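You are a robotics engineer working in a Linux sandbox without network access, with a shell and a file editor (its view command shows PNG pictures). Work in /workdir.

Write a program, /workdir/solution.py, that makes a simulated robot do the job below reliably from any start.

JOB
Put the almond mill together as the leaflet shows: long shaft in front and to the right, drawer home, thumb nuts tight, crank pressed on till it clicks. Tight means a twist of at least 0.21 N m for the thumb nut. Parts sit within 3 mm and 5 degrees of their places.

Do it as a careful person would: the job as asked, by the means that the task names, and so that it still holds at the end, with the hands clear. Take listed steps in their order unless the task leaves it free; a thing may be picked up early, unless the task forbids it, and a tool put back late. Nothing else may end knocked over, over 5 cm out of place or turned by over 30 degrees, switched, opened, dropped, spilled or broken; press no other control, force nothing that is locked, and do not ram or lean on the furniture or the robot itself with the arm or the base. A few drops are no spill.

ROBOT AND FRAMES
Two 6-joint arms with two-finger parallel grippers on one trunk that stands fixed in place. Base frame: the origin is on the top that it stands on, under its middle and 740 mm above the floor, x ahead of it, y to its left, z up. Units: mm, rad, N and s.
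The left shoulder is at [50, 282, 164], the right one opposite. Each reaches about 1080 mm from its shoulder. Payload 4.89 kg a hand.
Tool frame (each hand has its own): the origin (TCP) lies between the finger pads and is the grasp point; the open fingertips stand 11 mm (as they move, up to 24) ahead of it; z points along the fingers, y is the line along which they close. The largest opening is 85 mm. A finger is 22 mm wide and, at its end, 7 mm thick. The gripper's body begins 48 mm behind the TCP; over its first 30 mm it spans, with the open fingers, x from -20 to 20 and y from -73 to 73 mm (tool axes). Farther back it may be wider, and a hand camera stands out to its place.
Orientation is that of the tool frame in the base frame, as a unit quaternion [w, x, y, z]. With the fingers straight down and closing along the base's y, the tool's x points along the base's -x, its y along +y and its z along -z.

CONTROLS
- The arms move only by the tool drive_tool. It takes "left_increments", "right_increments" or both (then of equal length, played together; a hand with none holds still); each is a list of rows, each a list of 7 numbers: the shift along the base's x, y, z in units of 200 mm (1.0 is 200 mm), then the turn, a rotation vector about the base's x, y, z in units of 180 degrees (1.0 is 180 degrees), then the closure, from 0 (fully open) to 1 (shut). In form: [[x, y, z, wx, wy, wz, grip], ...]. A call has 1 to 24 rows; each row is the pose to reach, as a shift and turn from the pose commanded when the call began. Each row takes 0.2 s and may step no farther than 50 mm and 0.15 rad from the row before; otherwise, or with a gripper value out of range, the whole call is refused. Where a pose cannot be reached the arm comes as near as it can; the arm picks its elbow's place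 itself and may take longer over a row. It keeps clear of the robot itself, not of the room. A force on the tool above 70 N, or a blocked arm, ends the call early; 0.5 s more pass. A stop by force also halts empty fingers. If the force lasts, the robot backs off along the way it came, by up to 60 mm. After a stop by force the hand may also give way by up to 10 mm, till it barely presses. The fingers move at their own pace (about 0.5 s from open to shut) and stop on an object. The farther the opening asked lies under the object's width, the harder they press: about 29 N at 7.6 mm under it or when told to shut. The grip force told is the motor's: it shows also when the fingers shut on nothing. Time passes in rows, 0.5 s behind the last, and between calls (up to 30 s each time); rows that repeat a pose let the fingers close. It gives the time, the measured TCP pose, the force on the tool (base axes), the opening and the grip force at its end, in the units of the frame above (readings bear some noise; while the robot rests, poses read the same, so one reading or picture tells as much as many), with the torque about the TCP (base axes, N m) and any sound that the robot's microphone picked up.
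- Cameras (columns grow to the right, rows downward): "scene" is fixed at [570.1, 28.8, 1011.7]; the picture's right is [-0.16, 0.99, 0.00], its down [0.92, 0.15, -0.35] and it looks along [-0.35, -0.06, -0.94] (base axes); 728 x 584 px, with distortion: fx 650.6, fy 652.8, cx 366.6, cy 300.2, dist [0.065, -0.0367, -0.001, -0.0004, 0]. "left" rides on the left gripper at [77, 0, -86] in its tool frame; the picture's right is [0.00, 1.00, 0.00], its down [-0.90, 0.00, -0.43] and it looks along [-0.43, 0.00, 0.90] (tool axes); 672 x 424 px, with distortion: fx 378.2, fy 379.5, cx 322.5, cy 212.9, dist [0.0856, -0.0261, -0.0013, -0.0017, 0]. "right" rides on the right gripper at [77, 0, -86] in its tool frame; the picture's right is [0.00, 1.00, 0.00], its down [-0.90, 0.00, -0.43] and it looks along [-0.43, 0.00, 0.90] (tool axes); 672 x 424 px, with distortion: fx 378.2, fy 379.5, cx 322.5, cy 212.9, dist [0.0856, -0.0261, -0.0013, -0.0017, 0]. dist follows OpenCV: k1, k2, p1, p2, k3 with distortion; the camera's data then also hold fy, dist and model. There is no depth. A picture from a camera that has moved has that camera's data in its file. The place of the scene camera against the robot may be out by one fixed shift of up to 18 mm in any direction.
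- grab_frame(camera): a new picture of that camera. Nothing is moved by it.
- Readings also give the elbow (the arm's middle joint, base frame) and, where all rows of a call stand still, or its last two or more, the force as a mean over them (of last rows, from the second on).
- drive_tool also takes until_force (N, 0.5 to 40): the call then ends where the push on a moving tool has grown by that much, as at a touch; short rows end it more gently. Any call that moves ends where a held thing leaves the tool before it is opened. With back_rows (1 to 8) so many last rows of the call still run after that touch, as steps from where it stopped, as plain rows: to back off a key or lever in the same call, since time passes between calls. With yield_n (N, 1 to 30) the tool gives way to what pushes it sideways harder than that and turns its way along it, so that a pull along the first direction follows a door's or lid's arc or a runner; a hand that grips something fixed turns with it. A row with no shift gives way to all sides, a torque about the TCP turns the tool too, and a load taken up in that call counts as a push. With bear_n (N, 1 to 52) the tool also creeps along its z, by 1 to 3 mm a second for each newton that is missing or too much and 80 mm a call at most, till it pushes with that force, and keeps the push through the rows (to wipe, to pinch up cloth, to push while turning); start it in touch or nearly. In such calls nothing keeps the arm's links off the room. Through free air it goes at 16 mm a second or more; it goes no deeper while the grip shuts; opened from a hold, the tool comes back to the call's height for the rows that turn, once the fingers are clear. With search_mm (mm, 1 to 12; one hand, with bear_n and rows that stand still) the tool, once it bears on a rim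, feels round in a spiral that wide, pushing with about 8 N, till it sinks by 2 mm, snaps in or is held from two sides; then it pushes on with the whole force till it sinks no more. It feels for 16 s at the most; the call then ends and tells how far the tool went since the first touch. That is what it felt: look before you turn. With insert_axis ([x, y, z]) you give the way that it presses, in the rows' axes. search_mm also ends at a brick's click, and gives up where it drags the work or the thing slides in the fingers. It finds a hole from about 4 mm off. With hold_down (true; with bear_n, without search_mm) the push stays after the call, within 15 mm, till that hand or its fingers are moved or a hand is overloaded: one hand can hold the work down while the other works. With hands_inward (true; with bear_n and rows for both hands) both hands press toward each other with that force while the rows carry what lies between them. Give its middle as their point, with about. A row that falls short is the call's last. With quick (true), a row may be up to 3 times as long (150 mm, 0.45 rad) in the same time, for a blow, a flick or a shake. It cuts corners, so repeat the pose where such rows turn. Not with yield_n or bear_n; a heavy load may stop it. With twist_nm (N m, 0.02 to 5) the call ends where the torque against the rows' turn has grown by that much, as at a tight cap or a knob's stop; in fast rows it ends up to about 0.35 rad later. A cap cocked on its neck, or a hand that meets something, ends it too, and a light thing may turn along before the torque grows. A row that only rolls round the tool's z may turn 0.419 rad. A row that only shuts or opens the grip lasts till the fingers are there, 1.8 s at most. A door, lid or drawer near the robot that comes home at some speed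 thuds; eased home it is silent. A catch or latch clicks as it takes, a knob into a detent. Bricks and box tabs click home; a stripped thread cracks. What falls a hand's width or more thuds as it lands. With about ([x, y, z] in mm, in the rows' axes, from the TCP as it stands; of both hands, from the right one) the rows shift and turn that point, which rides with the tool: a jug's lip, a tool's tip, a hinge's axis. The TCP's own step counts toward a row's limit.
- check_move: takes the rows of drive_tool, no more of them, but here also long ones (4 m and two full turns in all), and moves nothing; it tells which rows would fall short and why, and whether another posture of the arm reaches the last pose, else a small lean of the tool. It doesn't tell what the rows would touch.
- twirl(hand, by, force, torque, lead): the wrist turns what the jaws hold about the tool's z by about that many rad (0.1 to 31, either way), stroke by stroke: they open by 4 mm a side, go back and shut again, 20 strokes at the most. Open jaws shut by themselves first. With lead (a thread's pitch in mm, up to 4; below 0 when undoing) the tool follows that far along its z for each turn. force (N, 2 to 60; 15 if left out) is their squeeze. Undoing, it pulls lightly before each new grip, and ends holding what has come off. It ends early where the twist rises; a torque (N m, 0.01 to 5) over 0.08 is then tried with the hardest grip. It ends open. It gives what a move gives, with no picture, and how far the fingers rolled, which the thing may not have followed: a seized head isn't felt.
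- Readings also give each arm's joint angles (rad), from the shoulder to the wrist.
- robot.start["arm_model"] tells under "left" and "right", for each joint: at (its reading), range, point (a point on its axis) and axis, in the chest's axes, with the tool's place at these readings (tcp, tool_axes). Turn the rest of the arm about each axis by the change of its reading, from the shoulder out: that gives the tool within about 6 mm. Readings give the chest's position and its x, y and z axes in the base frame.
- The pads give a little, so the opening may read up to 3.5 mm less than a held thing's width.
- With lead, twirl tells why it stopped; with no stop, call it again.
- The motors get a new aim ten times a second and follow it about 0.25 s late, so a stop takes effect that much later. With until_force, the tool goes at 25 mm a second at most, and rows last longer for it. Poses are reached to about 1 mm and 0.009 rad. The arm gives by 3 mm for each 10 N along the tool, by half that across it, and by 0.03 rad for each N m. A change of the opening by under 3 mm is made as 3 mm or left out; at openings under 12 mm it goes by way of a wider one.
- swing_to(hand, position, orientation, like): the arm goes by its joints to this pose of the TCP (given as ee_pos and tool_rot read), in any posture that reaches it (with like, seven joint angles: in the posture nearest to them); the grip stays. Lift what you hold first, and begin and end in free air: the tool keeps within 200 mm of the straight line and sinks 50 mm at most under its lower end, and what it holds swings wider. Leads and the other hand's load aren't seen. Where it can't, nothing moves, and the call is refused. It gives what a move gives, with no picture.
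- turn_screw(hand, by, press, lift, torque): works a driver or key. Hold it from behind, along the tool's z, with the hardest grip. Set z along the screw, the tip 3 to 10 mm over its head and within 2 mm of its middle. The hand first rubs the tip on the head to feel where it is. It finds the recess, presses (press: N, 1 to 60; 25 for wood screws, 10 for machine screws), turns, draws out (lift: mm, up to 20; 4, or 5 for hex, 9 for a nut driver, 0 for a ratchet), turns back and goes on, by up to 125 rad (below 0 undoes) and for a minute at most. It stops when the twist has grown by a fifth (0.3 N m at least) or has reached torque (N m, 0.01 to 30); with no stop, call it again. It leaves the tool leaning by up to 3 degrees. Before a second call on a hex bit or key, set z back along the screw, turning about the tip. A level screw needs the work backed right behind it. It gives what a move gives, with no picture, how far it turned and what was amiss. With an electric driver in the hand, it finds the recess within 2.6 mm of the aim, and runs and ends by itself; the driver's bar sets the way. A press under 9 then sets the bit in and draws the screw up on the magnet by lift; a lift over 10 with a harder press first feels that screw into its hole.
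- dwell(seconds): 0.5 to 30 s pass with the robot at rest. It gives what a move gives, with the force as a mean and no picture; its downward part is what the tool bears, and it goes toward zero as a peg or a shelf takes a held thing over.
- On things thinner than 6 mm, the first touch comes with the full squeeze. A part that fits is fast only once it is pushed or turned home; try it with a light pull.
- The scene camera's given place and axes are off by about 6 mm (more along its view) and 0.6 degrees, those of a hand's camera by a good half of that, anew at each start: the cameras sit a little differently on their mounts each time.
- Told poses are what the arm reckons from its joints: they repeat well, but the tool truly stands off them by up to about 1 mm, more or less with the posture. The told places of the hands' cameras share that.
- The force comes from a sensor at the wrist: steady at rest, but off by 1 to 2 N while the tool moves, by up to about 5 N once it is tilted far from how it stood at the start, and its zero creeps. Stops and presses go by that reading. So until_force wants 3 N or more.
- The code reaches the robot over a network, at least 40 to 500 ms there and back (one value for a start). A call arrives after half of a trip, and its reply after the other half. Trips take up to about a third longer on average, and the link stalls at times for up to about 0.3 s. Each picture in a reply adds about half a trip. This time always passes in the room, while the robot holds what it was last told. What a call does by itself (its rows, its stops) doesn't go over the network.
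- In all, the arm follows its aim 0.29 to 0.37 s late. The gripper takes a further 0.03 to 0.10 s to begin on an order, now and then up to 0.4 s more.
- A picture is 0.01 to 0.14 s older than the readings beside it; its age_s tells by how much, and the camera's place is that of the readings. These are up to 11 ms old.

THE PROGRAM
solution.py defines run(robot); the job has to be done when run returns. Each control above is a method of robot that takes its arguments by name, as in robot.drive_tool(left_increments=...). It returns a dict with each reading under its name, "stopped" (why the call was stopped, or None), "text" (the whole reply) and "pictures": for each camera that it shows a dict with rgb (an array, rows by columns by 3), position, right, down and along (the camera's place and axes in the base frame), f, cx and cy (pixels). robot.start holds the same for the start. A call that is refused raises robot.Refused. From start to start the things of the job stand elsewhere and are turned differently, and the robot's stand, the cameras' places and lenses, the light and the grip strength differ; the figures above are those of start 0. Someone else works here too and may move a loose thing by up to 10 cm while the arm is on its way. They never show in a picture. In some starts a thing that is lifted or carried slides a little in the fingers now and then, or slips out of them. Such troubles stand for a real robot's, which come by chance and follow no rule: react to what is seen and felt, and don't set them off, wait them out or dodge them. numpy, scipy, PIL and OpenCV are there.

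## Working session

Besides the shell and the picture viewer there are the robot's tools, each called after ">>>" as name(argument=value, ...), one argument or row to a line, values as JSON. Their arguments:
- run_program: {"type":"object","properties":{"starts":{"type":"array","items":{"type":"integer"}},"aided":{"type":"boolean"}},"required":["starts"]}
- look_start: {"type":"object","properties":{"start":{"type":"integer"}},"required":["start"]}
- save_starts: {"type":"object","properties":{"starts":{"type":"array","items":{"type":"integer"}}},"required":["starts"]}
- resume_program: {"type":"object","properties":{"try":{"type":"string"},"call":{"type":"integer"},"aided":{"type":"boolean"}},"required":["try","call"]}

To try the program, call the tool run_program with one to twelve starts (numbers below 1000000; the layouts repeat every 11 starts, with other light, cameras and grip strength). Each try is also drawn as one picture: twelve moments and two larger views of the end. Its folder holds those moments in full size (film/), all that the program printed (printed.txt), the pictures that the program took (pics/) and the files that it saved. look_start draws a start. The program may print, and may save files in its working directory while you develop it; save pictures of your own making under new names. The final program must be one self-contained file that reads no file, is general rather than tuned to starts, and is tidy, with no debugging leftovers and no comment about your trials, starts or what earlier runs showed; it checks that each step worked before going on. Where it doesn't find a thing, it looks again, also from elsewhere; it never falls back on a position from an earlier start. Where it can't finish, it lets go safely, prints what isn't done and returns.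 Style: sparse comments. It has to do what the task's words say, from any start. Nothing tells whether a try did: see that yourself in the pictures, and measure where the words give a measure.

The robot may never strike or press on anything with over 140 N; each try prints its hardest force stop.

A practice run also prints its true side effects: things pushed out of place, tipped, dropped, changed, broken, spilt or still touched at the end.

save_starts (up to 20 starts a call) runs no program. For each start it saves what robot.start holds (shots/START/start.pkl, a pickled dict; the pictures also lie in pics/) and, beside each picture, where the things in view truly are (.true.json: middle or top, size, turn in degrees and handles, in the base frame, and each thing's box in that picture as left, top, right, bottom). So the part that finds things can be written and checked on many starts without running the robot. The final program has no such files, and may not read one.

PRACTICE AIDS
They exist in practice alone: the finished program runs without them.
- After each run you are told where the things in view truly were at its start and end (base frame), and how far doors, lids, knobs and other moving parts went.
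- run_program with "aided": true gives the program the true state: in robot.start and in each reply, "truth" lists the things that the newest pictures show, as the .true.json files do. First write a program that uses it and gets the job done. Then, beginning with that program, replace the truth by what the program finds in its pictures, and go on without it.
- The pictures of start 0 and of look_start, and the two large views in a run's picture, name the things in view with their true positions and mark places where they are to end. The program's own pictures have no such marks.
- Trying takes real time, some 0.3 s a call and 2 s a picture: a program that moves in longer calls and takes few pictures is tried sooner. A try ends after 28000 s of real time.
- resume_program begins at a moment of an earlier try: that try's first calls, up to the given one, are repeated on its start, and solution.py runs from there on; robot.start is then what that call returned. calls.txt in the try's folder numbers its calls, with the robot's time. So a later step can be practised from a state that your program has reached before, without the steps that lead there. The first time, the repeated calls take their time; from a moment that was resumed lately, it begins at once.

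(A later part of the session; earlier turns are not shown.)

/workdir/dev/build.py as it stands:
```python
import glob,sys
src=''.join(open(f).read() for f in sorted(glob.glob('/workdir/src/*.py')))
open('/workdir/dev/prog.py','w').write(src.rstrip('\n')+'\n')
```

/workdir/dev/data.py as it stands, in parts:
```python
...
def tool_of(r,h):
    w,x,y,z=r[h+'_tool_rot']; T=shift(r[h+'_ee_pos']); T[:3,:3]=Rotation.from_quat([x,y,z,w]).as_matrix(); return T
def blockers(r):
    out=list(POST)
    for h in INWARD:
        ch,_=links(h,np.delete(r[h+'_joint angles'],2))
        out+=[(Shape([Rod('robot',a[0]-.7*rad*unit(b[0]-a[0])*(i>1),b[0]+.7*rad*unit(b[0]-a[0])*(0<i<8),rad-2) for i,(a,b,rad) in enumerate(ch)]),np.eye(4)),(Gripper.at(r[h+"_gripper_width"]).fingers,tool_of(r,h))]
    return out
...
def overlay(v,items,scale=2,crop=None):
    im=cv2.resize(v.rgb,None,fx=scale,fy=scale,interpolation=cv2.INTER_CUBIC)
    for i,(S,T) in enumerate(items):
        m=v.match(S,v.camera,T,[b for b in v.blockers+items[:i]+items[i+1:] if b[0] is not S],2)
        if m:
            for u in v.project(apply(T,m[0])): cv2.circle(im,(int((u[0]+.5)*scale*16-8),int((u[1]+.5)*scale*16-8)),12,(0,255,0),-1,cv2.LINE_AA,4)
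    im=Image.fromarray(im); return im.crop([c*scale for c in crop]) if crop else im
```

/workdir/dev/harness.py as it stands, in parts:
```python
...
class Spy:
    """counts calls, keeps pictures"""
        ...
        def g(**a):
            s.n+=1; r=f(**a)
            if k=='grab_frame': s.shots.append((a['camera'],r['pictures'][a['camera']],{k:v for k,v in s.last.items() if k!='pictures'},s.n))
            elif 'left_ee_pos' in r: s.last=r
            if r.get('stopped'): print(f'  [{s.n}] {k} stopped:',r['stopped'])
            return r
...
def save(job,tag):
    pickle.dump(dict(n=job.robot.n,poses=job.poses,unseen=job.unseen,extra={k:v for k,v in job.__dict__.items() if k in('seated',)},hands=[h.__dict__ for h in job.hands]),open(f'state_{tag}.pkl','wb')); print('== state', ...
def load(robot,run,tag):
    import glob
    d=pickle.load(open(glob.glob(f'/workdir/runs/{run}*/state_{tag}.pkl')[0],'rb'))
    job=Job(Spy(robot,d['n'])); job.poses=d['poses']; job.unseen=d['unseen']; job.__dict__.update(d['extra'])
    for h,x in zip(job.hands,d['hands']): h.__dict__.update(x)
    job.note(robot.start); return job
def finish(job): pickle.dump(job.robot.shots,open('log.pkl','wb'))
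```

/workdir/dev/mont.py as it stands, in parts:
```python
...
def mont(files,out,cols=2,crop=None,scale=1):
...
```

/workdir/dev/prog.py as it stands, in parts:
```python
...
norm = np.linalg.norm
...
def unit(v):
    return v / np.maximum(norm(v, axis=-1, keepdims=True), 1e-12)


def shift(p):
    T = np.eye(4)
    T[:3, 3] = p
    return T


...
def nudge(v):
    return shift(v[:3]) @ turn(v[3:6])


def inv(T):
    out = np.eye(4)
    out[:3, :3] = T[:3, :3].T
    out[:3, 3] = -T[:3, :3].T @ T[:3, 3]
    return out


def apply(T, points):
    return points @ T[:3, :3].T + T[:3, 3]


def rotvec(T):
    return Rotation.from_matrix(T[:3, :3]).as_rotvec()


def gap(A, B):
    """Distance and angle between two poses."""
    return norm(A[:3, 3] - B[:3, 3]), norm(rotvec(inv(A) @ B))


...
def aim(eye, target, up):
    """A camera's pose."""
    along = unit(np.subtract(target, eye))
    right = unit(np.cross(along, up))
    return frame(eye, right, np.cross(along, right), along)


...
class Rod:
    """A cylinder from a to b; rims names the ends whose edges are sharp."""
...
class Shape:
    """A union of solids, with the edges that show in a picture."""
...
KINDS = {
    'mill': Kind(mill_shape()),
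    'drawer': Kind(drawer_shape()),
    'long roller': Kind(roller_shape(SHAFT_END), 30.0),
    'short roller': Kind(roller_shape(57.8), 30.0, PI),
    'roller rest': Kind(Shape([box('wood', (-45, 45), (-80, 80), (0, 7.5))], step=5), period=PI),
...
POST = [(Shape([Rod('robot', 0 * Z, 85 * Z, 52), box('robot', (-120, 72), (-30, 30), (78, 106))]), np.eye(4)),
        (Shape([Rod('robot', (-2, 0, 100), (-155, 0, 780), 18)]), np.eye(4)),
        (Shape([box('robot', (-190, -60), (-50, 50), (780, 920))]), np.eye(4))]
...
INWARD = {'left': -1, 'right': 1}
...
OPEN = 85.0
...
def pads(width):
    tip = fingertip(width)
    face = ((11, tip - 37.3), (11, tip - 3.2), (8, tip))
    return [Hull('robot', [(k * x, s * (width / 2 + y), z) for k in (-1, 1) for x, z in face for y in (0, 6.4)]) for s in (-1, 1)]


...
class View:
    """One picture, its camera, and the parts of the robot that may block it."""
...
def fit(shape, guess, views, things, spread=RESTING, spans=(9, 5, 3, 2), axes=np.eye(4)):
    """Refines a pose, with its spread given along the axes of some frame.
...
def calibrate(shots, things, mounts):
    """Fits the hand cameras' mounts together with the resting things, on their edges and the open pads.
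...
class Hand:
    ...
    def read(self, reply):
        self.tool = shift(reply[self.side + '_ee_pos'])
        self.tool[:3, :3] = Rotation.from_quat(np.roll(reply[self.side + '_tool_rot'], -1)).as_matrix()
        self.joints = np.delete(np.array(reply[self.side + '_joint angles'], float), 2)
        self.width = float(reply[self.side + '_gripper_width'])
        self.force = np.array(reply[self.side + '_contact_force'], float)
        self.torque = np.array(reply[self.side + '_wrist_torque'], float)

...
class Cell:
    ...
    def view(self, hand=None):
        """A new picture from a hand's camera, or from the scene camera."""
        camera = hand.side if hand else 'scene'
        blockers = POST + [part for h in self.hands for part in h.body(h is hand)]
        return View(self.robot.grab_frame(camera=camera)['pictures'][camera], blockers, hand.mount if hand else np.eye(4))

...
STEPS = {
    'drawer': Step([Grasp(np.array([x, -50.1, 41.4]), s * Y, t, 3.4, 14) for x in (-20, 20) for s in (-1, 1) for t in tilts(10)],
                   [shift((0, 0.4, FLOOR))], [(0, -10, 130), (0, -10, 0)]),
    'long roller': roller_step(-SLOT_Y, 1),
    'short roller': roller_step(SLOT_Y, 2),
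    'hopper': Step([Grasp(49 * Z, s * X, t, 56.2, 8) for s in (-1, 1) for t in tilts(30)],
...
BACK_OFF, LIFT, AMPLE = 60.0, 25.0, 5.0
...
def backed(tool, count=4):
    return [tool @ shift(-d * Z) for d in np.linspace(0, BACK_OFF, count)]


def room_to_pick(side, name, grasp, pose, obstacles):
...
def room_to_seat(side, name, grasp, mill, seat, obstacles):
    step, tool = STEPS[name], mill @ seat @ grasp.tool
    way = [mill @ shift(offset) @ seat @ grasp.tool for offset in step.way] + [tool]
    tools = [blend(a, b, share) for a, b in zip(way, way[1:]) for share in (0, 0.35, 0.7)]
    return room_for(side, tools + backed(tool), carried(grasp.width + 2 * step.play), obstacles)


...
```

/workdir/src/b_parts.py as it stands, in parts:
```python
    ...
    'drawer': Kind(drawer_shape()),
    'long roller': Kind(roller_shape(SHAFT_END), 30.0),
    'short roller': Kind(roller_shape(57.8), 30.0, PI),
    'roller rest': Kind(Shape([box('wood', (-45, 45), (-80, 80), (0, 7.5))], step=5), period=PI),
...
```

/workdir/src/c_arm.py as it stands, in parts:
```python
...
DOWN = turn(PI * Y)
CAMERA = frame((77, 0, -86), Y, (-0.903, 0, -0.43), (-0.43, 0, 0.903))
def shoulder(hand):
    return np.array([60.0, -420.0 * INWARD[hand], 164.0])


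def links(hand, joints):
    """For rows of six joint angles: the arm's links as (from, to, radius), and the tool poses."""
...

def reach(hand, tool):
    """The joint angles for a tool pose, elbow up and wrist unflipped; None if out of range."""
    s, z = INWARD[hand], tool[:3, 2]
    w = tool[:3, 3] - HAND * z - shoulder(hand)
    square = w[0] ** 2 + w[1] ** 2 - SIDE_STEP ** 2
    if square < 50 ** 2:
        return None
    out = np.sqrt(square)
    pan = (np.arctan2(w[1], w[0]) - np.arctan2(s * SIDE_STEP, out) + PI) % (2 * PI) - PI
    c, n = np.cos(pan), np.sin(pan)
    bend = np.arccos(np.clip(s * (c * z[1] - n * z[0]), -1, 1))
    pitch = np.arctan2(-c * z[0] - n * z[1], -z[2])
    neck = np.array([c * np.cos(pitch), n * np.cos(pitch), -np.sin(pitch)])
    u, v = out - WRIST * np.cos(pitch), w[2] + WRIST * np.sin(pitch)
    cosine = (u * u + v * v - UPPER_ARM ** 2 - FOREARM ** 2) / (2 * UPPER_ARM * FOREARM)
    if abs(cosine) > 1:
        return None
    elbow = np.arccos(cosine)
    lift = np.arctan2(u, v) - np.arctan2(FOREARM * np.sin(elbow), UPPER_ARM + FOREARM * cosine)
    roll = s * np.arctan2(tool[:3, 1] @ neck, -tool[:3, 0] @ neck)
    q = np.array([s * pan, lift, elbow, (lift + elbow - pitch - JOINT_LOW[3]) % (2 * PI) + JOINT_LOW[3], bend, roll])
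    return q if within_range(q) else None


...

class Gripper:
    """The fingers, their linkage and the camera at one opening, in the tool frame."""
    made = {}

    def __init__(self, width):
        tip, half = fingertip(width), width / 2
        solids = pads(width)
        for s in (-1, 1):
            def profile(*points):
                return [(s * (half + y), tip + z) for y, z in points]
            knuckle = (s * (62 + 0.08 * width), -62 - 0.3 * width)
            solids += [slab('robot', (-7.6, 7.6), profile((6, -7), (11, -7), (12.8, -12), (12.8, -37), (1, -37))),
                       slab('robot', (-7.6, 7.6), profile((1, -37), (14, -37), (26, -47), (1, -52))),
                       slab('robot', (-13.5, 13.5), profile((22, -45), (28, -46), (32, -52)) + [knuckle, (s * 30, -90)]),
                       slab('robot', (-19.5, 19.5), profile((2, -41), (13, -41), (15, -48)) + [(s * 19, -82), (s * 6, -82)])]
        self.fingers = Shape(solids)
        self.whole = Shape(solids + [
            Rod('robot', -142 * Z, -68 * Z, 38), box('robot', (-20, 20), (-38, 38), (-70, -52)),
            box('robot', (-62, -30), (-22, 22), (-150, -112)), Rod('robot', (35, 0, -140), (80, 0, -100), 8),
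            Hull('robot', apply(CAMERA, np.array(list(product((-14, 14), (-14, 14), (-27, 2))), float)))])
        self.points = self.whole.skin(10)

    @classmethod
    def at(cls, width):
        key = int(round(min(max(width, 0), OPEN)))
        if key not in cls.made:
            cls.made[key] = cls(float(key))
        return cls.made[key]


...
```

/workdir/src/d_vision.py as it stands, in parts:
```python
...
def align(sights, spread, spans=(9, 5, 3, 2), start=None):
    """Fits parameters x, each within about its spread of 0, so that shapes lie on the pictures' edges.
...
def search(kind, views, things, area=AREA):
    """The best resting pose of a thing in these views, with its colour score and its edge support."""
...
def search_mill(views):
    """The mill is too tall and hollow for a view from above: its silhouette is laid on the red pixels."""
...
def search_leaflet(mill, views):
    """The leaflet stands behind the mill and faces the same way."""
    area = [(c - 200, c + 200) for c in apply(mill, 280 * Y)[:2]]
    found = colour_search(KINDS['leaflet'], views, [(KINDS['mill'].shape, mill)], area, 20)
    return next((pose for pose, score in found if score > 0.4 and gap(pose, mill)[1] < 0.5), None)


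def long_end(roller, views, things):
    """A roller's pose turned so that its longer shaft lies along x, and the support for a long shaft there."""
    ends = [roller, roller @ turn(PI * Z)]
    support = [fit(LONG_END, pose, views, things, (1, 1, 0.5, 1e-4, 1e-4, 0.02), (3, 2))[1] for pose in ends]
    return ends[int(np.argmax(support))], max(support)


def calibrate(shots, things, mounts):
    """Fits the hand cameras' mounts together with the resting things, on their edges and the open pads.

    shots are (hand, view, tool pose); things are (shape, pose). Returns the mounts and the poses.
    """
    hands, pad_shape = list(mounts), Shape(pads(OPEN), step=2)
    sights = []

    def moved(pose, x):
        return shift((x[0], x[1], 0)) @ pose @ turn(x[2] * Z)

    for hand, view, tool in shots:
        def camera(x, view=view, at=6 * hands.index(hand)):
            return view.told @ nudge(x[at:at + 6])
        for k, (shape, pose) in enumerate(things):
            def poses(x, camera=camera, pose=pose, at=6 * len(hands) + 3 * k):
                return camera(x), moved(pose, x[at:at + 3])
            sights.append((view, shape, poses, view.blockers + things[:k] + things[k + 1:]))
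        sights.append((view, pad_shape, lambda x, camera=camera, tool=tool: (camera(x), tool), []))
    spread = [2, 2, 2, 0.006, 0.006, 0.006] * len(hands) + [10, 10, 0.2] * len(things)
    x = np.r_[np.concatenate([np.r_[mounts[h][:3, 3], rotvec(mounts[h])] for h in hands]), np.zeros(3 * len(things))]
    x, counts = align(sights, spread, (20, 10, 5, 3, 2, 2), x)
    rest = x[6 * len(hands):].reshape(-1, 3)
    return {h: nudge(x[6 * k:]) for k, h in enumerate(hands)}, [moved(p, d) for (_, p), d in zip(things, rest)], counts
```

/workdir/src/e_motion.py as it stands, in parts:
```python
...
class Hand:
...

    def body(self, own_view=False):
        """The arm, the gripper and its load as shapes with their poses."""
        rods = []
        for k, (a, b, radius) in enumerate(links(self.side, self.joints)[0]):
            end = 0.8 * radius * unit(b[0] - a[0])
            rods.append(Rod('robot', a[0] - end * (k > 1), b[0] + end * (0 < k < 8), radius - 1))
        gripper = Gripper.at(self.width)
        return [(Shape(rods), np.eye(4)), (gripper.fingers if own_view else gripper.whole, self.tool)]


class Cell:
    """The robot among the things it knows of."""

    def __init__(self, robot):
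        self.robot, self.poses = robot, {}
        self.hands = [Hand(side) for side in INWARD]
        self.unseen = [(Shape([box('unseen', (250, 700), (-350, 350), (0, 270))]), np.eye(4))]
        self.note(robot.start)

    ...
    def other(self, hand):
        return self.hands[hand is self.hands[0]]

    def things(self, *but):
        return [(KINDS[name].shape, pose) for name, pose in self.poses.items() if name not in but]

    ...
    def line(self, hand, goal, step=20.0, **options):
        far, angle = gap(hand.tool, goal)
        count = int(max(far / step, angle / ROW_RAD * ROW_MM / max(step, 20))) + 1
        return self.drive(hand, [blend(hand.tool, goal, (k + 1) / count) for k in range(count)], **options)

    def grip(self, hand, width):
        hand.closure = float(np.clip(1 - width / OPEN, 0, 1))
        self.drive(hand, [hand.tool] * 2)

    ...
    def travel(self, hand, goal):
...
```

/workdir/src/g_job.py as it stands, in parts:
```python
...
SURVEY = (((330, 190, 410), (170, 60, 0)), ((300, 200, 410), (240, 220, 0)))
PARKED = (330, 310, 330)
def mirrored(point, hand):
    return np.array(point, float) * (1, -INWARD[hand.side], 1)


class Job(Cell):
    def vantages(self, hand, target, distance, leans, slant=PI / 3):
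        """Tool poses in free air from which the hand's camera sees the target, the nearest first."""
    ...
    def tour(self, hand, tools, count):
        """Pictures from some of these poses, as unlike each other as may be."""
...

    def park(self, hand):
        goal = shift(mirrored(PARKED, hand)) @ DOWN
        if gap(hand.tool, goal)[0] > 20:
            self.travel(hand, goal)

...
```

```bash
cd /workdir; git add -A >/dev/null; git commit -qm wip; cat > /tmp/c.py <<'E'
import sys; sys.path.insert(0,'/workdir/dev')
from data import *
import time,mont
np.set_printoptions(precision=1,suppress=True,linewidth=160)
k=KINDS['mill']; ims=[]
for s in (0,2,7,8):
    L=[l for l in pickle.load(open(f'/workdir/runs/010_start{s}/log.pkl','rb')) if l[0]!='scene']
    mill=pickle.load(open(f'/workdir/runs/010_start{s}/state_survey.pkl','rb'))['poses']['mill']
    shots=[(c,View(p,blockers(r)),tool_of(r,c)) for c,p,r,n in L]
    for c,v,t in shots:
        P,e=fit(k.shape,mill,[v],[],(6,6,4,.008,.008,.012),(20,10,6,4,3,2))
        D=inv(mill)@P; print(c[0],D[:3,3],np.degrees(rotvec(D))*10,round(e,2),end=' | ')
        if s==7 and len(ims)<10: ims.append(overlay(v,[(k.shape,P),(Shape(pads(OPEN),step=2),t)],1))
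    print()
    t0=time.time(); mounts,(P,),cn=calibrate(shots,[(k.shape,mill)],{h:np.eye(4) for h in INWARD})
    print(s,*[np.r_[m[:3,3],np.degrees(rotvec(m))*10] for m in mounts.values()],P[:2,3],(100*cn[:,1]/(cn[:,0]+1)).astype(int),time.time()-t0)
mont.mont(ims[4:],'/tmp/a.png',3)
E
OMP_NUM_THREADS=1 python3 /tmp/c.py
```

```text
l [-0.4 -1.8 -2.3] [0.9 0.  5.8] 0.84 | r [0.8 2.7 0.3] [ 0.2 -2.1  8.6] 0.71 | l [ 0.5 -1.6 -2. ] [ 1.7 -0.4  6.6] 0.84 | r [ 0.9  2.8 -0.5] [ 1.3 -2.3 11.2] 0.73 | l [-0.6 -4.9 -1.5] [-1.7 -0.8  7.8] 0.69 | l [-2.  -2.8 -1.2] [-0.7  0.3  6.5] 0.81 | l [-0.3 -2.9 -0.9] [2.  0.3 8.5] 0.8 | r [-3.7 -6.  -3.6] [-1.2  1.1 10.8] 0.78 | r [-0.1  0.  -3.3] [ 2.7  0.4 11.2] 0.74 | r [ 3.  -4.8 -4. ] [-1.  -2.9 11.3] 0.76 | 
0 [ 0.3 -0.2 -0.8 -0.6 -2.3 -3.9] [ 0.6  3.5 -0.8 -2.3 -2.4  2.1] [134.9  39.4] [80 60 74 75 81 57 72 42 67 50 53 25 74 57 62 41 58 67 64 45] 1.840385913848877
l [-0.9 -7.6  3.4] [-1.8 -0.3 -4.7] 0.86 | r [-2.4  0.8 -3.4] [ 5.  -0.1 -3.2] 0.71 | l [ 0.5 -8.6  2.9] [-2.9 -0.7 -4.1] 0.85 | r [-1.   0.8 -2.2] [ 5.4 -0.6 -2.4] 0.67 | l [-1.  -7.7  1.3] [-2.2  0.4 -4.8] 0.87 | l [-7.  -0.6  0.3] [ 3.3  2.2 -4.7] 0.84 | l [ 2.3  0.7 -0.2] [ 0.6 -2.6 -6.1] 0.77 | r [-5.8 -2.6 -1.7] [ 2.5  2.8 -3.7] 0.77 | r [-1.2 -0.2 -2.2] [ 3.6 -3.8 -1.2] 0.79 | r [-1.2 -5.  -1.4] [-4.  -0.3 -1. ] 0.71 | 
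2 [ 0.8  1.6  3.8 -5.6  1.  -2.3] [-1.   0.7 -1.2  5.8  2.   0.4] [216.   10.2] [82 85 70 75 83 87 68 43 74 52 70 34 64 37 66 44 58 12 60 18] 1.9076201915740967
l [-1.   2.7  0. ] [-1.1  1.7 17. ] 0.78 | r [-4.1 -5.  -2.5] [ 0.1  2.1 10.3] 0.67 | l [0.2 3.4 0.3] [ 0.9  1.2 17.2] 0.79 | r [-2.8 -3.4 -2.6] [-0.   0.7 10.7] 0.6 | l [-1.   1.1  1.7] [ 0.3  0.6 19.6] 0.79 | l [-1.3  3.   1.9] [ 1.1  0.3 19.2] 0.75 | l [0.2 2.1 1.6] [-1.1  0.8 18.4] 0.74 | r [ 2.4 -0.6 -8.7] [-3.1  0.  15.8] 0.72 | r [-4.   0.3 -8.6] [ 1.4  1.  15.8] 0.72 | r [ 1.   5.6 -8.2] [ 1.1 -3.2 16.5] 0.67 | 
7 [-0.7  1.6  2.   2.6  0.8  4.8] [-1.8  2.3 -0.8 -4.5  0.  -1.3] [214.6  10.9] [77 44 55 47 77 43 52 28 76 51 68 37 67 22 37 55 31 41 38 39] 1.8547511100769043
l [-0.1  3.2 -0.9] [-1.5  0.4 15.8] 0.84 | r [-0.5 -2.3 -0.3] [-0.3  0.6 14.2] 0.8 | l [ 0.   3.7 -0.2] [ 0.2  0.2 15.8] 0.82 | r [-0.4 -2.5  0.5] [-1.1 -1.3 14.1] 0.72 | l [-0.4  4.1  1.8] [-0.   0.3 17.6] 0.85 | l [ 3.4 -1.   3.3] [ 1.4 -0.3 17.8] 0.84 | l [-2.5 -2.3  2.4] [-1.  -0.5 16.3] 0.74 | r [ 0.8  1.2 -1.2] [ 0.3 -0.7 15.6] 0.79 | r [-1.  -2.7 -1. ] [-2.2 -0.5 16.9] 0.85 | r [-3.2  0.9 -0.9] [-0.4  2.3 16.5] 0.81 | 
8 [ 1.5 -4.2  1.9 -0.8 -1.7  0.3] [ 1.1  1.6  0.4 -1.   0.   0.5] [214.7   9.7] [79 92 78 78 83 94 71 74 65 87 45 29 35 17 80 51 77 72 75 37] 1.9656891822814941bash: git: command not found
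bash: git: command not found
```

View /tmp/a.png

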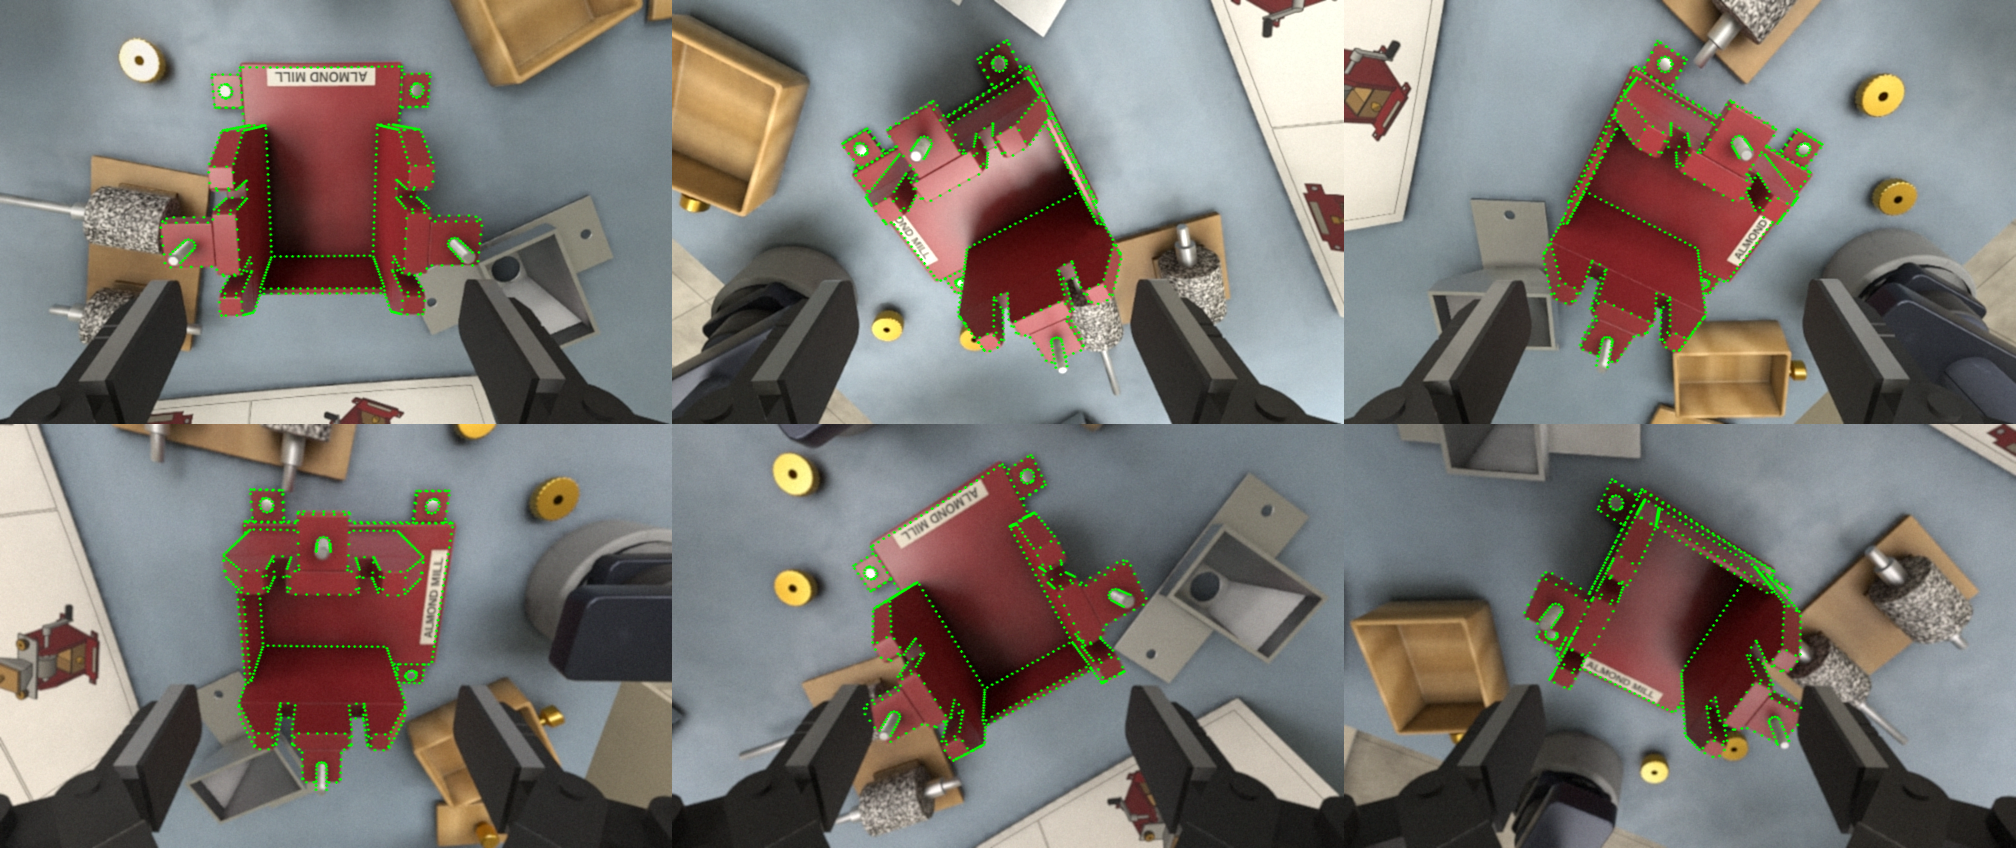

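```bash
cd /workdir; python3 - <<'E'
p='src/d_vision.py'; s=open(p).read()
old=s[s.index("def calibrate("):]
new='''def calibrate(views, mill):
    """Fits a hand camera's true mount, and the mill's pose, to pictures from several sides."""
    def poses(view):
        return lambda x: (view.told @ nudge(x[:6]), mill @ nudge(x[6:]))

    sights = [(view, KINDS['mill'].shape, poses(view), view.blockers) for view in views]
    spread = (2.5, 2.5, 5, 0.006, 0.006, 0.006, 10, 10, 0.1, 1e-4, 1e-4, 0.1)
    x, counts = align(sights, spread, (20, 12, 8, 6, 4, 3, 2, 2))
    return nudge(x[:6]), mill @ nudge(x[6:]), counts[:, 1] / (counts[:, 0] + 8)


'''
s=s.replace(old,new)
open(p,'w').write(s)
E
python3 dev/build.py; cat > /tmp/c.py <<'E'
import sys; sys.path.insert(0,'/workdir/dev')
from data import *
import time,mont
np.set_printoptions(precision=1,suppress=True,linewidth=160)
k=KINDS['mill']; ims=[]; PS=Shape(pads(OPEN),step=2)
for s in (0,2,7,8):
    L=[l for l in pickle.load(open(f'/workdir/runs/010_start{s}/log.pkl','rb')) if l[0]!='scene']
    mill=pickle.load(open(f'/workdir/runs/010_start{s}/state_survey.pkl','rb'))['poses']['mill']
    for h in INWARD:
        shots=[(View(p,blockers(r)),tool_of(r,c)) for c,p,r,n in L if c==h]; V=[v for v,t in shots]
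        m,P,cn=calibrate(V,mill)
        print(s,h,np.r_[m[:3,3],np.degrees(rotvec(m))*10],P[:3,3],round(np.degrees(rotvec(P)[2]),2),(100*cn).astype(int))
        for v,t in shots:
            v.camera=v.told@m
            P2,e=fit(k.shape,P,[v],[],(3,3,3,.004,.004,.01),(5,3,2,2)); D=inv(P)@P2; print(apply(D,110*Z)-110*Z,round(e,2),end=' | ')
        v.blockers=[]; P2,e=fit(PS,t,[v],[],(3,3,3,1e-4,1e-4,1e-4),(8,5,3,2)); print('pads',(inv(t)@P2)[:3,3],round(e,2))
        ims.append(overlay(v,[(PS,t)],2,(0,220,672,424)))
mont.mont(ims[2:6],'/tmp/a.png',1)
E
OMP_NUM_THREADS=1 python3 /tmp/c.py
```

```text
0 left [-0.6 -0.9 -1.5 -2.  -1.1 -3.2] [134.7  39.    0. ] 90.0 [85 82 68 75 77]
[-0.3  0.6 -0.8] 0.84 | [-0.2  0.3 -0.8] 0.84 | [-0.   0.  -0.1] 0.7 | [-0.1 -0.   0.2] 0.77 | [-0.1 -0.   0.5] 0.81 | pads [ 2.   0.  -1.4] 0.8
0 right [ 0.5  3.1 -2.1 -3.7 -2.2  2.2] [135.3  39.8   0. ] 89.88 [74 72 77 75 77]
[ 0.2  0.3 -0.5] 0.73 | [ 0.6  0.4 -0.6] 0.76 | [-0.  -0.1  0. ] 0.78 | [ 0.1  0.1 -0.1] 0.74 | [-0.3  0.  -0.3] 0.78 | pads [ 0.5  0.2 -0.7] 0.65
2 left [ 0.3  2.8  2.5 -3.6  1.8 -2.4] [216.1   9.8  -0. ] -89.87 [87 82 85 83 75]
[ 0.4 -0.2 -0.7] 0.89 | [ 0.7 -0.2 -0.7] 0.84 | [-0.1  0.   0. ] 0.88 | [-0.1 -0.1 -0. ] 0.85 | [-0.1 -0.2 -0.6] 0.78 | pads [ 0.6 -0.8 -0.7] 0.85
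2 right [-1.3  1.2 -2.5  6.5  2.5 -0.2] [216.   10.7  -0. ] -89.73 [70 70 76 80 72]
[ 0.1  0.2 -0.8] 0.71 | [ 0.  -0.   0.2] 0.69 | [-0.  -0.1  0. ] 0.78 | [-0.  -0.  -0.1] 0.82 | [-0.1  0.2  0.1] 0.73 | pads [ 1.2  0.8 -1.1] 0.72
7 left [ 0.   0.6  2.   1.  -0.5  4.1] [214.7  10.9  -0. ] -90.02 [78 75 81 74 73]
[ 0.6 -0.2 -1.1] 0.82 | [ 0.7 -0.1 -1. ] 0.82 | [-0.1 -0.1 -0.1] 0.83 | [0.  0.1 0.1] 0.77 | [-0.1  0.1 -0. ] 0.77 | pads [-0.5 -0.8 -1.8] 0.8
7 right [-0.4  5.8 -7.2  0.2 -4.5 -1. ] [214.9  10.5  -0. ] -89.92 [69 61 71 76 69]
[-0.1 -0.1 -0.7] 0.71 | [-0.   0.3  0.9] 0.67 | [ 0.1 -0.  -0.2] 0.72 | [ 0.   0.1 -0.4] 0.78 | [-0.1  0.   0.1] 0.71 | pads [ 0.8  0.1 -1.6] 0.66
8 left [-0.2 -4.7  0.9 -1.1 -0.5 -0.8] [214.7   8.5   0. ] -89.84 [79 81 86 83 75]
[ 0.2 -0.6 -0.3] 0.88 | [ 0.5 -0.1 -0.6] 0.83 | [-0.1  0.2 -0.2] 0.87 | [-0.2  0.   0.7] 0.86 | [ 0.   0.  -0.2] 0.75 | pads [ 1.8  1.1 -1.1] 0.88
8 right [ 1.2  1.9 -0.1 -0.6 -0.3  0.2] [214.6   9.8  -0. ] -89.98 [77 71 78 83 80]
[-0.5  0.  -0.5] 0.81 | [-0.1  0.   0.2] 0.74 | [-0.   0.1 -0.2] 0.78 | [ 0.  -0.  -0.3] 0.85 | [0.2 0.  0.1] 0.82 | pads [-0.5  1.  -0.5] 0.86
```

View /tmp/a.png

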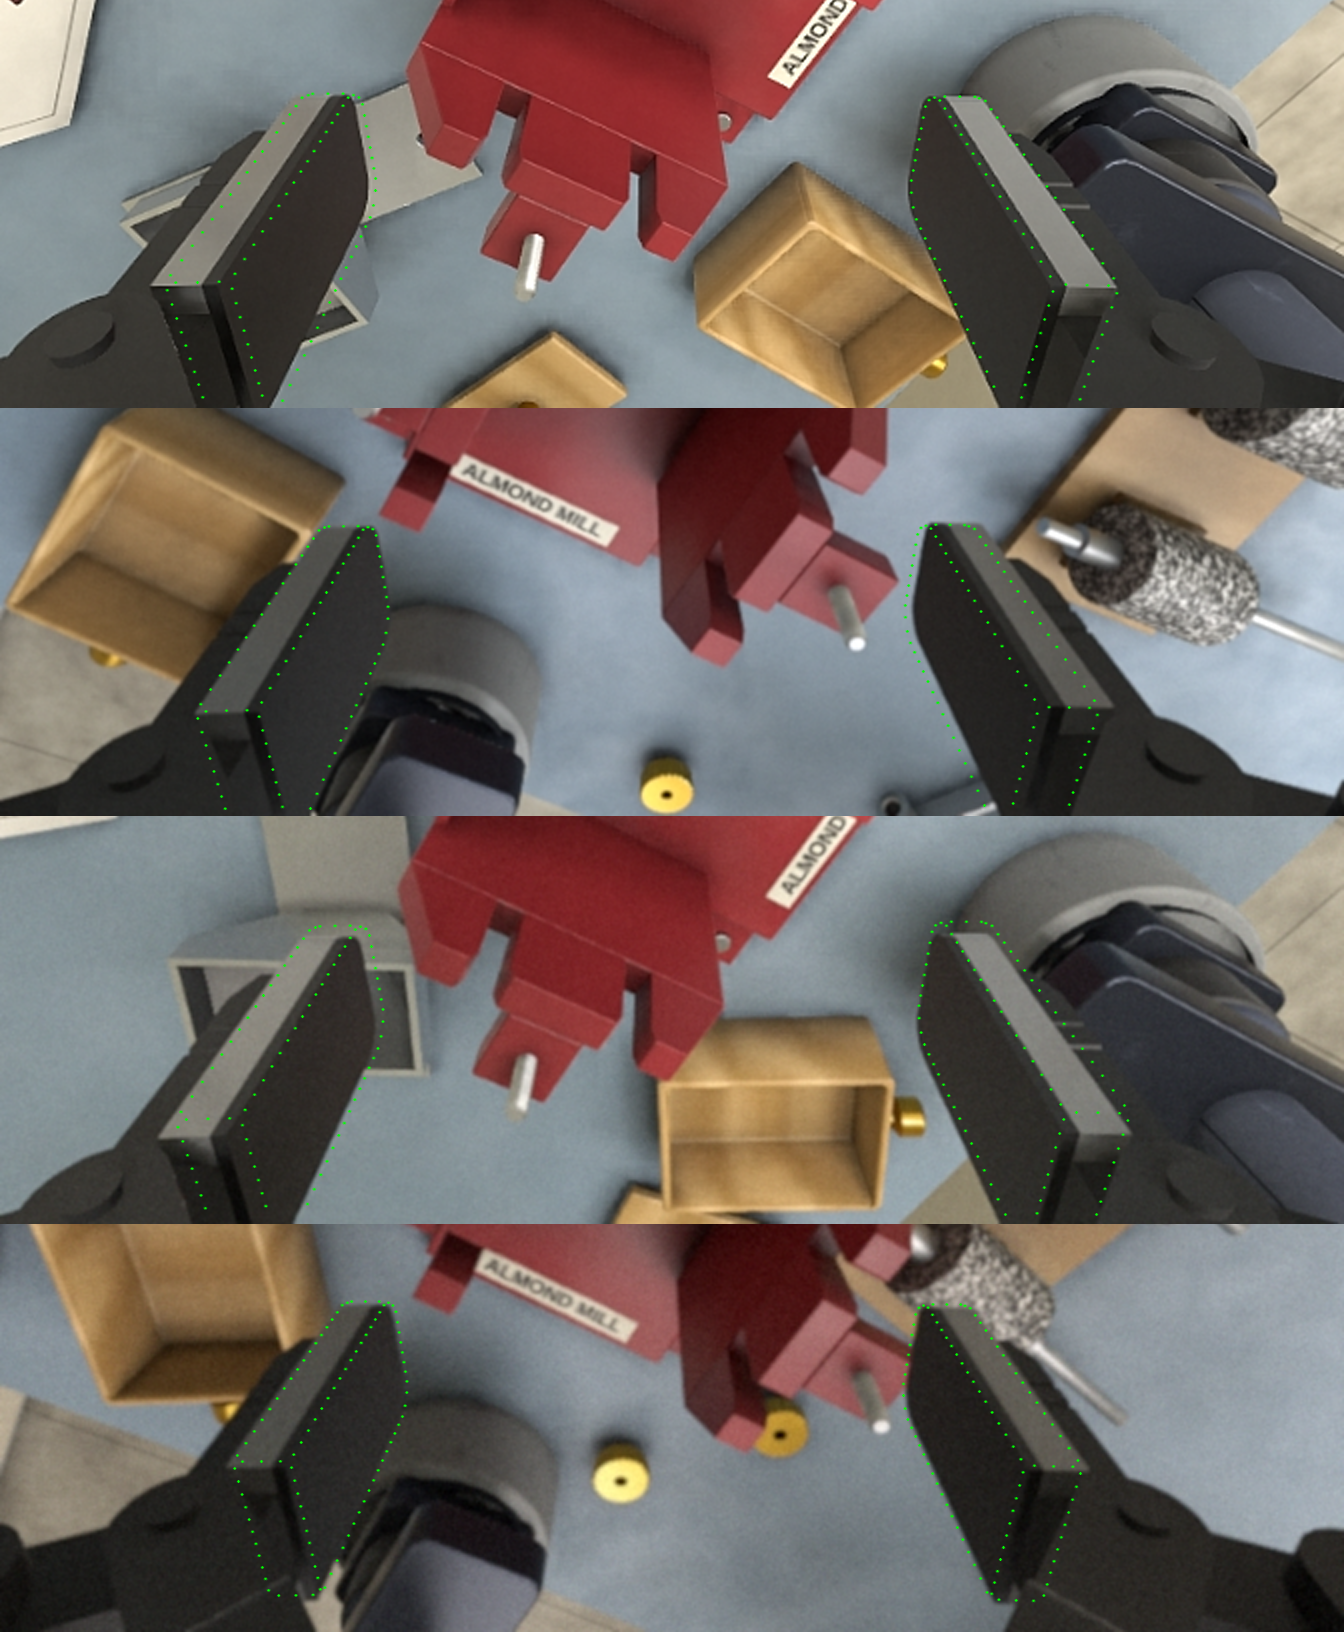

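```bash
cd /workdir; python3 - <<'E'
p='src/d_vision.py'; s=open(p).read()
old=s[s.index("def calibrate("):]
new='''def calibrate(views, tool, mill):
    """A hand camera's true mount and the mill's pose, from pictures of the mill; tool is the pose at the last one."""
    def poses(view):
        return lambda x: (view.told @ nudge(x[:6]), mill @ nudge(x[6:]))

    sights = [(view, KINDS['mill'].shape, poses(view), view.blockers) for view in views]
    spread = (2.5, 2.5, 5, 0.006, 0.006, 0.006, 10, 10, 0.1, 1e-4, 1e-4, 0.1)
    x = align(sights, spread, (20, 12, 8, 6, 4, 3, 2, 2))[0]
    mount, last = nudge(x[:6]), views[-1]
    offset = align([(last, OPEN_PADS, lambda d: (last.told @ shift(d) @ mount, tool), [])], (1, 1, 1), (8, 5, 3, 2))[0]
    return shift(offset) @ mount, mill @ nudge(x[6:])


'''
s=s.replace(old,new)
open(p,'w').write(s)
p='src/c_arm.py'; s=open(p).read()
s=s.replace('''class Gripper:''','''OPEN_PADS = Shape(pads(OPEN + 0.8), step=2)


class Gripper:''')
open(p,'w').write(s)
p='src/e_motion.py'; s=open(p).read()
old=s[s.index("    def body(self"):s.index("class Cell:")]
new='''    def body(self, own_view=False):
        gripper = Gripper.at(self.width)
        return [(arm_shape(self.side, self.joints), np.eye(4)), (gripper.fingers if own_view else gripper.whole, self.tool)]


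'''
s=s.replace(old,new)
open(p,'w').write(s)
p='src/c_arm.py'; s=open(p).read()
s=s.replace('''def reach(hand, tool):''','''def arm_shape(hand, joints):
    rods = []
    for k, (a, b, radius) in enumerate(links(hand, joints)[0]):
        end = 0.8 * radius * unit(b[0] - a[0])
        rods.append(Rod('robot', a[0] - end * (k > 1), b[0] + end * (0 < k < 8), radius - 1))
    return Shape(rods)


def reach(hand, tool):''')
open(p,'w').write(s)
p='src/g_job.py'; s=open(p).read()
s=s[:s.index("    def park(")]+'''    def parked(self, hand):
        return shift(mirrored(PARKED, hand)) @ DOWN

    def park(self, hand):
        if gap(hand.tool, self.parked(hand))[0] > 20:
            self.travel(hand, self.parked(hand))

    def survey(self):
        shots = []
        for eye, target in SURVEY:
            for hand in self.hands:
                self.travel(hand, aim(mirrored(eye, hand), mirrored(target, hand), -X) @ inv(CAMERA))
            shots += [(hand, self.view(hand)) for hand in self.hands]
        views = [view for _, view in shots]
        mill, support = search_mill(views)
        self.poses['mill'] = mill
        self.poses['leaflet'] = search_leaflet(mill, views + [self.view()])
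        self.unseen = []
        for hand in self.hands:
            self.park(self.other(hand))
            own = [view for h, view in shots if h is hand]
            close = list(self.tour(hand, self.vantages(hand, apply(mill, 70 * Z), 250, (15, 25), 0.3), 3))
            hand.mount, self.poses['mill'] = calibrate(own + close, hand.tool, self.poses['mill'])
            print('mount', hand.mount[:3, 3], 'mill', self.poses['mill'][:3, 3])
            for view in own + close:
                view.camera = view.told @ hand.mount
        for name in ('drawer', 'short roller', 'short roller', 'hopper', 'lid', 'roller rest', 'crank', 'first nut', 'second nut'):
            pose, colour, support = search(KINDS[name], views, self.things())
            if name == 'short roller':
                turned, long = long_end(pose, views, self.things())
                if 'short roller' in self.poses or long > 0.3 and 'long roller' not in self.poses:
                    name, pose = 'long roller', turned
            self.poses[name] = pose
            print(name, pose[:3, 3], round(np.degrees(rotvec(pose)[2])), round(colour, 2), round(support, 2))

    def plan(self, name):
        """The hand, grasp and seat that leave the most room."""
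        step, best = STEPS[name], (-np.inf, None)
        for hand in self.hands:
            idle = self.other(hand)
            obstacles = self.things(name) + POST + [(arm_shape(idle.side, reach(idle.side, self.parked(idle))), np.eye(4))]
            far = norm(self.poses[name][:2, 3] - shoulder(hand.side)[:2]) / 1000
            for grasp in sorted(step.grasps, key=lambda g: g.cost):
                if 2 * AMPLE - grasp.cost - far <= best[0]:
                    break
                picking = min(room_to_pick(hand.side, name, grasp, self.poses[name], obstacles), AMPLE)
                for seat in step.seats:
                    if picking < 0.3 or picking + AMPLE - grasp.cost - far <= best[0]:
                        break
                    seating = min(room_to_seat(hand.side, name, grasp, self.poses['mill'], seat, obstacles), AMPLE)
                    score = picking + seating - grasp.cost - far - 4 * norm(rotvec(seat @ grasp.tool)[:0]) - 3 * abs(np.arccos(np.clip(-(seat @ grasp.tool)[2, 2], -1, 1)) - abs(grasp.tilt))
                    if seating > 0.3 and score > best[0]:
                        best = score, (hand, grasp, seat)
        print('plan', name, best[0], best[1] and (best[1][0].side, best[1][1].tilt))
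        return best[1]

    def pick(self, hand, name, grasp):
        self.park(self.other(hand))
        self.grip(hand, grasp.width + 16)
        self.travel(hand, backed(self.poses[name] @ grasp.tool)[-1])
        pose, support = fit(KINDS[name].shape, self.poses[name], [self.view(hand)], self.things(name), (10, 10, 1, 1e-4, 1e-4, 0.2))
        print('close look', name, (pose - self.poses[name])[:3, 3], np.degrees(gap(pose, self.poses[name])[1]), support)
        self.poses[name] = pose
        goal = pose @ grasp.tool
        self.line(hand, goal @ shift(-35 * Z))
        self.line(hand, goal, 4, until_force=8)
        print('at', (inv(goal) @ hand.tool)[:3, 3], hand.force)
        self.grip(hand, 0)
        print('width', hand.width, hand.force)
        hand.part, hand.hold = name, inv(grasp.tool)
        self.line(hand, shift(LIFT * Z) @ hand.tool, 8)
        print('lifted', hand.width, hand.force)

    def aim_at(self, hand, seat):
        """Measures the held part and the mill in one picture; returns the mill's pose."""
        view, name = self.view(hand), hand.part
        held, support = fit(KINDS[name].shape, self.poses[name], [view], self.things(name), (3, 0.7, 2, 0.01, 0.05, 0.02), (9, 5, 3, 2, 2), hand.tool)
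        D = inv(hand.tool) @ held @ inv(hand.hold)
        print('held', (inv(hand.tool) @ held - hand.hold)[:3, 3], np.degrees(rotvec(D)), round(support, 2))
        self.poses[name], hand.hold = held, inv(hand.tool) @ held
        mill, support = fit(KINDS['mill'].shape, self.poses['mill'], [view], self.things('mill'), (2, 2, 1, 0.003, 0.003, 0.006), (6, 3, 2, 2))
        print('mill', (mill - self.poses['mill'])[:3, 3], np.degrees(rotvec(inv(self.poses['mill']) @ mill)), round(support, 2))
        return mill

    def hover(self, hand, seat):
        step = STEPS[hand.part]
        self.travel(hand, self.poses['mill'] @ shift(step.way[0]) @ seat @ inv(hand.hold))
        for _ in range(2):
            mill = self.aim_at(hand, seat)
            self.line(hand, mill @ shift(step.way[0]) @ seat @ inv(hand.hold))
        return mill
'''
open(p,'w').write(s)
E
python3 dev/build.py; cat > solution.py <<'E'
import sys; sys.path.insert(0,'/workdir/dev')
from harness import *
def put(job,name):
    hand,grasp,seat=job.plan(name); step=STEPS[name]
    job.pick(hand,name,grasp)
    mill=job.hover(hand,seat)
    at=lambda o: mill@shift(o)@seat@inv(hand.hold)
    def rep(t): print(t,(inv(mill@seat)@hand.tool@hand.hold)[:3,3],'F',mill[:3,:3].T@hand.force,'w',hand.width)
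    rep('hover')
    if name=='drawer':
        job.line(hand,at((0,-10,3)),5,until_force=6); rep('down'); job.view(hand)
        job.line(hand,at((0,-10,-3)),1,until_force=4); rep('floor')
        job.line(hand,shift(0.7*Z)@hand.tool); rep('eased')
        job.line(hand,shift(14*mill[:3,1])@hand.tool,1,until_force=5); rep('home')
    else:
        job.line(hand,at(4*Z),2,until_force=6); rep('down'); job.view(hand)
        job.line(hand,at(-3*Z),1,until_force=5); rep('seat')
    job.view(hand)
    hand.part=None; job.poses[name]=mill@seat
    job.grip(hand,grasp.width+2*step.play); rep('open')
    job.line(hand,hand.tool@shift(-BACK_OFF*Z),10); job.view(hand)
    save(job,name.replace(' ','_'))
def run(robot):
    job=Job(Spy(robot))
    try:
        job.survey(); save(job,'survey')
        for name in ('drawer','long roller','short roller','hopper'): put(job,name)
    finally: finish(job)
E
```

```text
(no output)
```

>>> run_program(
  starts=[8],
)

```text
start 8: the program crashed; ended at 79 s after 32 calls; force stops 0; side effects: am drawer is still touched; picture: runs/011_start8/film.png
truly, at the start (base frame, mm): flour drawer middle [110.0, 135.0, 21.0], turned -79.0 degrees; short shaft roller middle [332.0, -192.0, 30.0], turned -2.0 degrees; long shaft roller middle [247.0, -210.0, 30.0], turned 13.0 degrees; mill hopper middle [274.0, 242.0, 28.0], turned 84.0 degrees; hopper lid middle [100.0, 297.0, 17.0], turned 31.0 degrees; thumb nut middle [147.0, -224.0, 9.0], turned -22.0 degrees; thumb nut middle [103.0, -103.0, 9.0], turned 102.0 degrees; mill crank middle [140.0, -305.0, 9.0], turned -26.0 degrees; leaflet middle [515.0, 70.0, 133.0], turned -91.0 degrees; roller rest middle [290.0, -189.0, 7.0], turned -93.0 degrees
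truly, at the end (base frame, mm): flour drawer middle [110.0, 136.0, 46.0], turned -79.0 degrees; long shaft roller middle [247.0, -210.0, 30.0], turned 13.0 degrees; mill hopper middle [274.0, 242.0, 28.0], turned 84.0 degrees; hopper lid middle [100.0, 297.0, 17.0], turned 31.0 degrees; thumb nut middle [147.0, -224.0, 9.0], turned -22.0 degrees; thumb nut middle [103.0, -103.0, 9.0], turned 102.0 degrees; mill crank middle [140.0, -305.0, 9.0], turned -26.0 degrees; roller rest middle [290.0, -189.0, 7.0], turned -93.0 degrees; leaflet middle [515.0, 70.0, 133.0], turned -91.0 degrees
mount [-1.11 -3.46  1.33] mill [214.81   8.56   0.02]
mount [-0.02  1.01 -0.83] mill [214.56   9.81   0.01]
drawer [119.53 136.35   0.  ] -81 0.51 0.64
short roller [ 331.33 -192.7    30.  ] 87 0.63 0.76
long roller [ 247.07 -188.26   30.  ] -93 0.64 0.61
hopper [273.79 240.75   0.  ] 84 0.74 0.81
lid [ 99.31 294.82   0.  ] 31 0.74 0.73
roller rest [ 288.79 -190.54    0.  ] 87 0.38 0.85
crank [ 124.23 -265.77    9.  ] -116 0.59 0.8
first nut [ 146.43 -225.24    0.  ] 0 0.84 0.67
second nut [ 103.5  -105.06    0.  ] 0 0.81 0.69
== state survey call 25
plan drawer 7.523141791961666 ('right', np.float64(0.17453292519943295))
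close look drawer [ 0.61 -0.12  0.48] 1.3539542335194332 0.7765089259408391
at [-0.13  0.1   0.62] [ 0.3 -0.2 -0.4]
width 4.0 [ 0.2 -0.1  0.1]
lifted 4.0 [ 0.  -0.2 -1.9]
Traceback (most recent call last):
  File "solution.py", line 27, in run
    for name in ('drawer','long roller','short roller','hopper'): put(job,name)
                                                                  ~~~^^^^^^^^^^
  File "solution.py", line 6, in put
    mill=job.hover(hand,seat)
  File "/workdir/dev/prog.py", line 1127, in hover
    self.travel(hand, self.poses['mill'] @ shift(step.way[0]) @ seat @ inv(hand.hold))
    ~~~~~~~~~~~^^^^^^^^^^^^^^^^^^^^^^^^^^^^^^^^^^^^^^^^^^^^^^^^^^^^^^^^^^^^^^^^^^^^^^^
  File "/workdir/dev/prog.py", line 880, in travel
    corners, poses = self.route(hand, joints), []
                     ~~~~~~~~~~^^^^^^^^^^^^^^
  File "/workdir/dev/prog.py", line 874, in route
    raise NoWay(f'the {hand.side} arm has no free way')
prog.NoWay: the right arm has no free way
```

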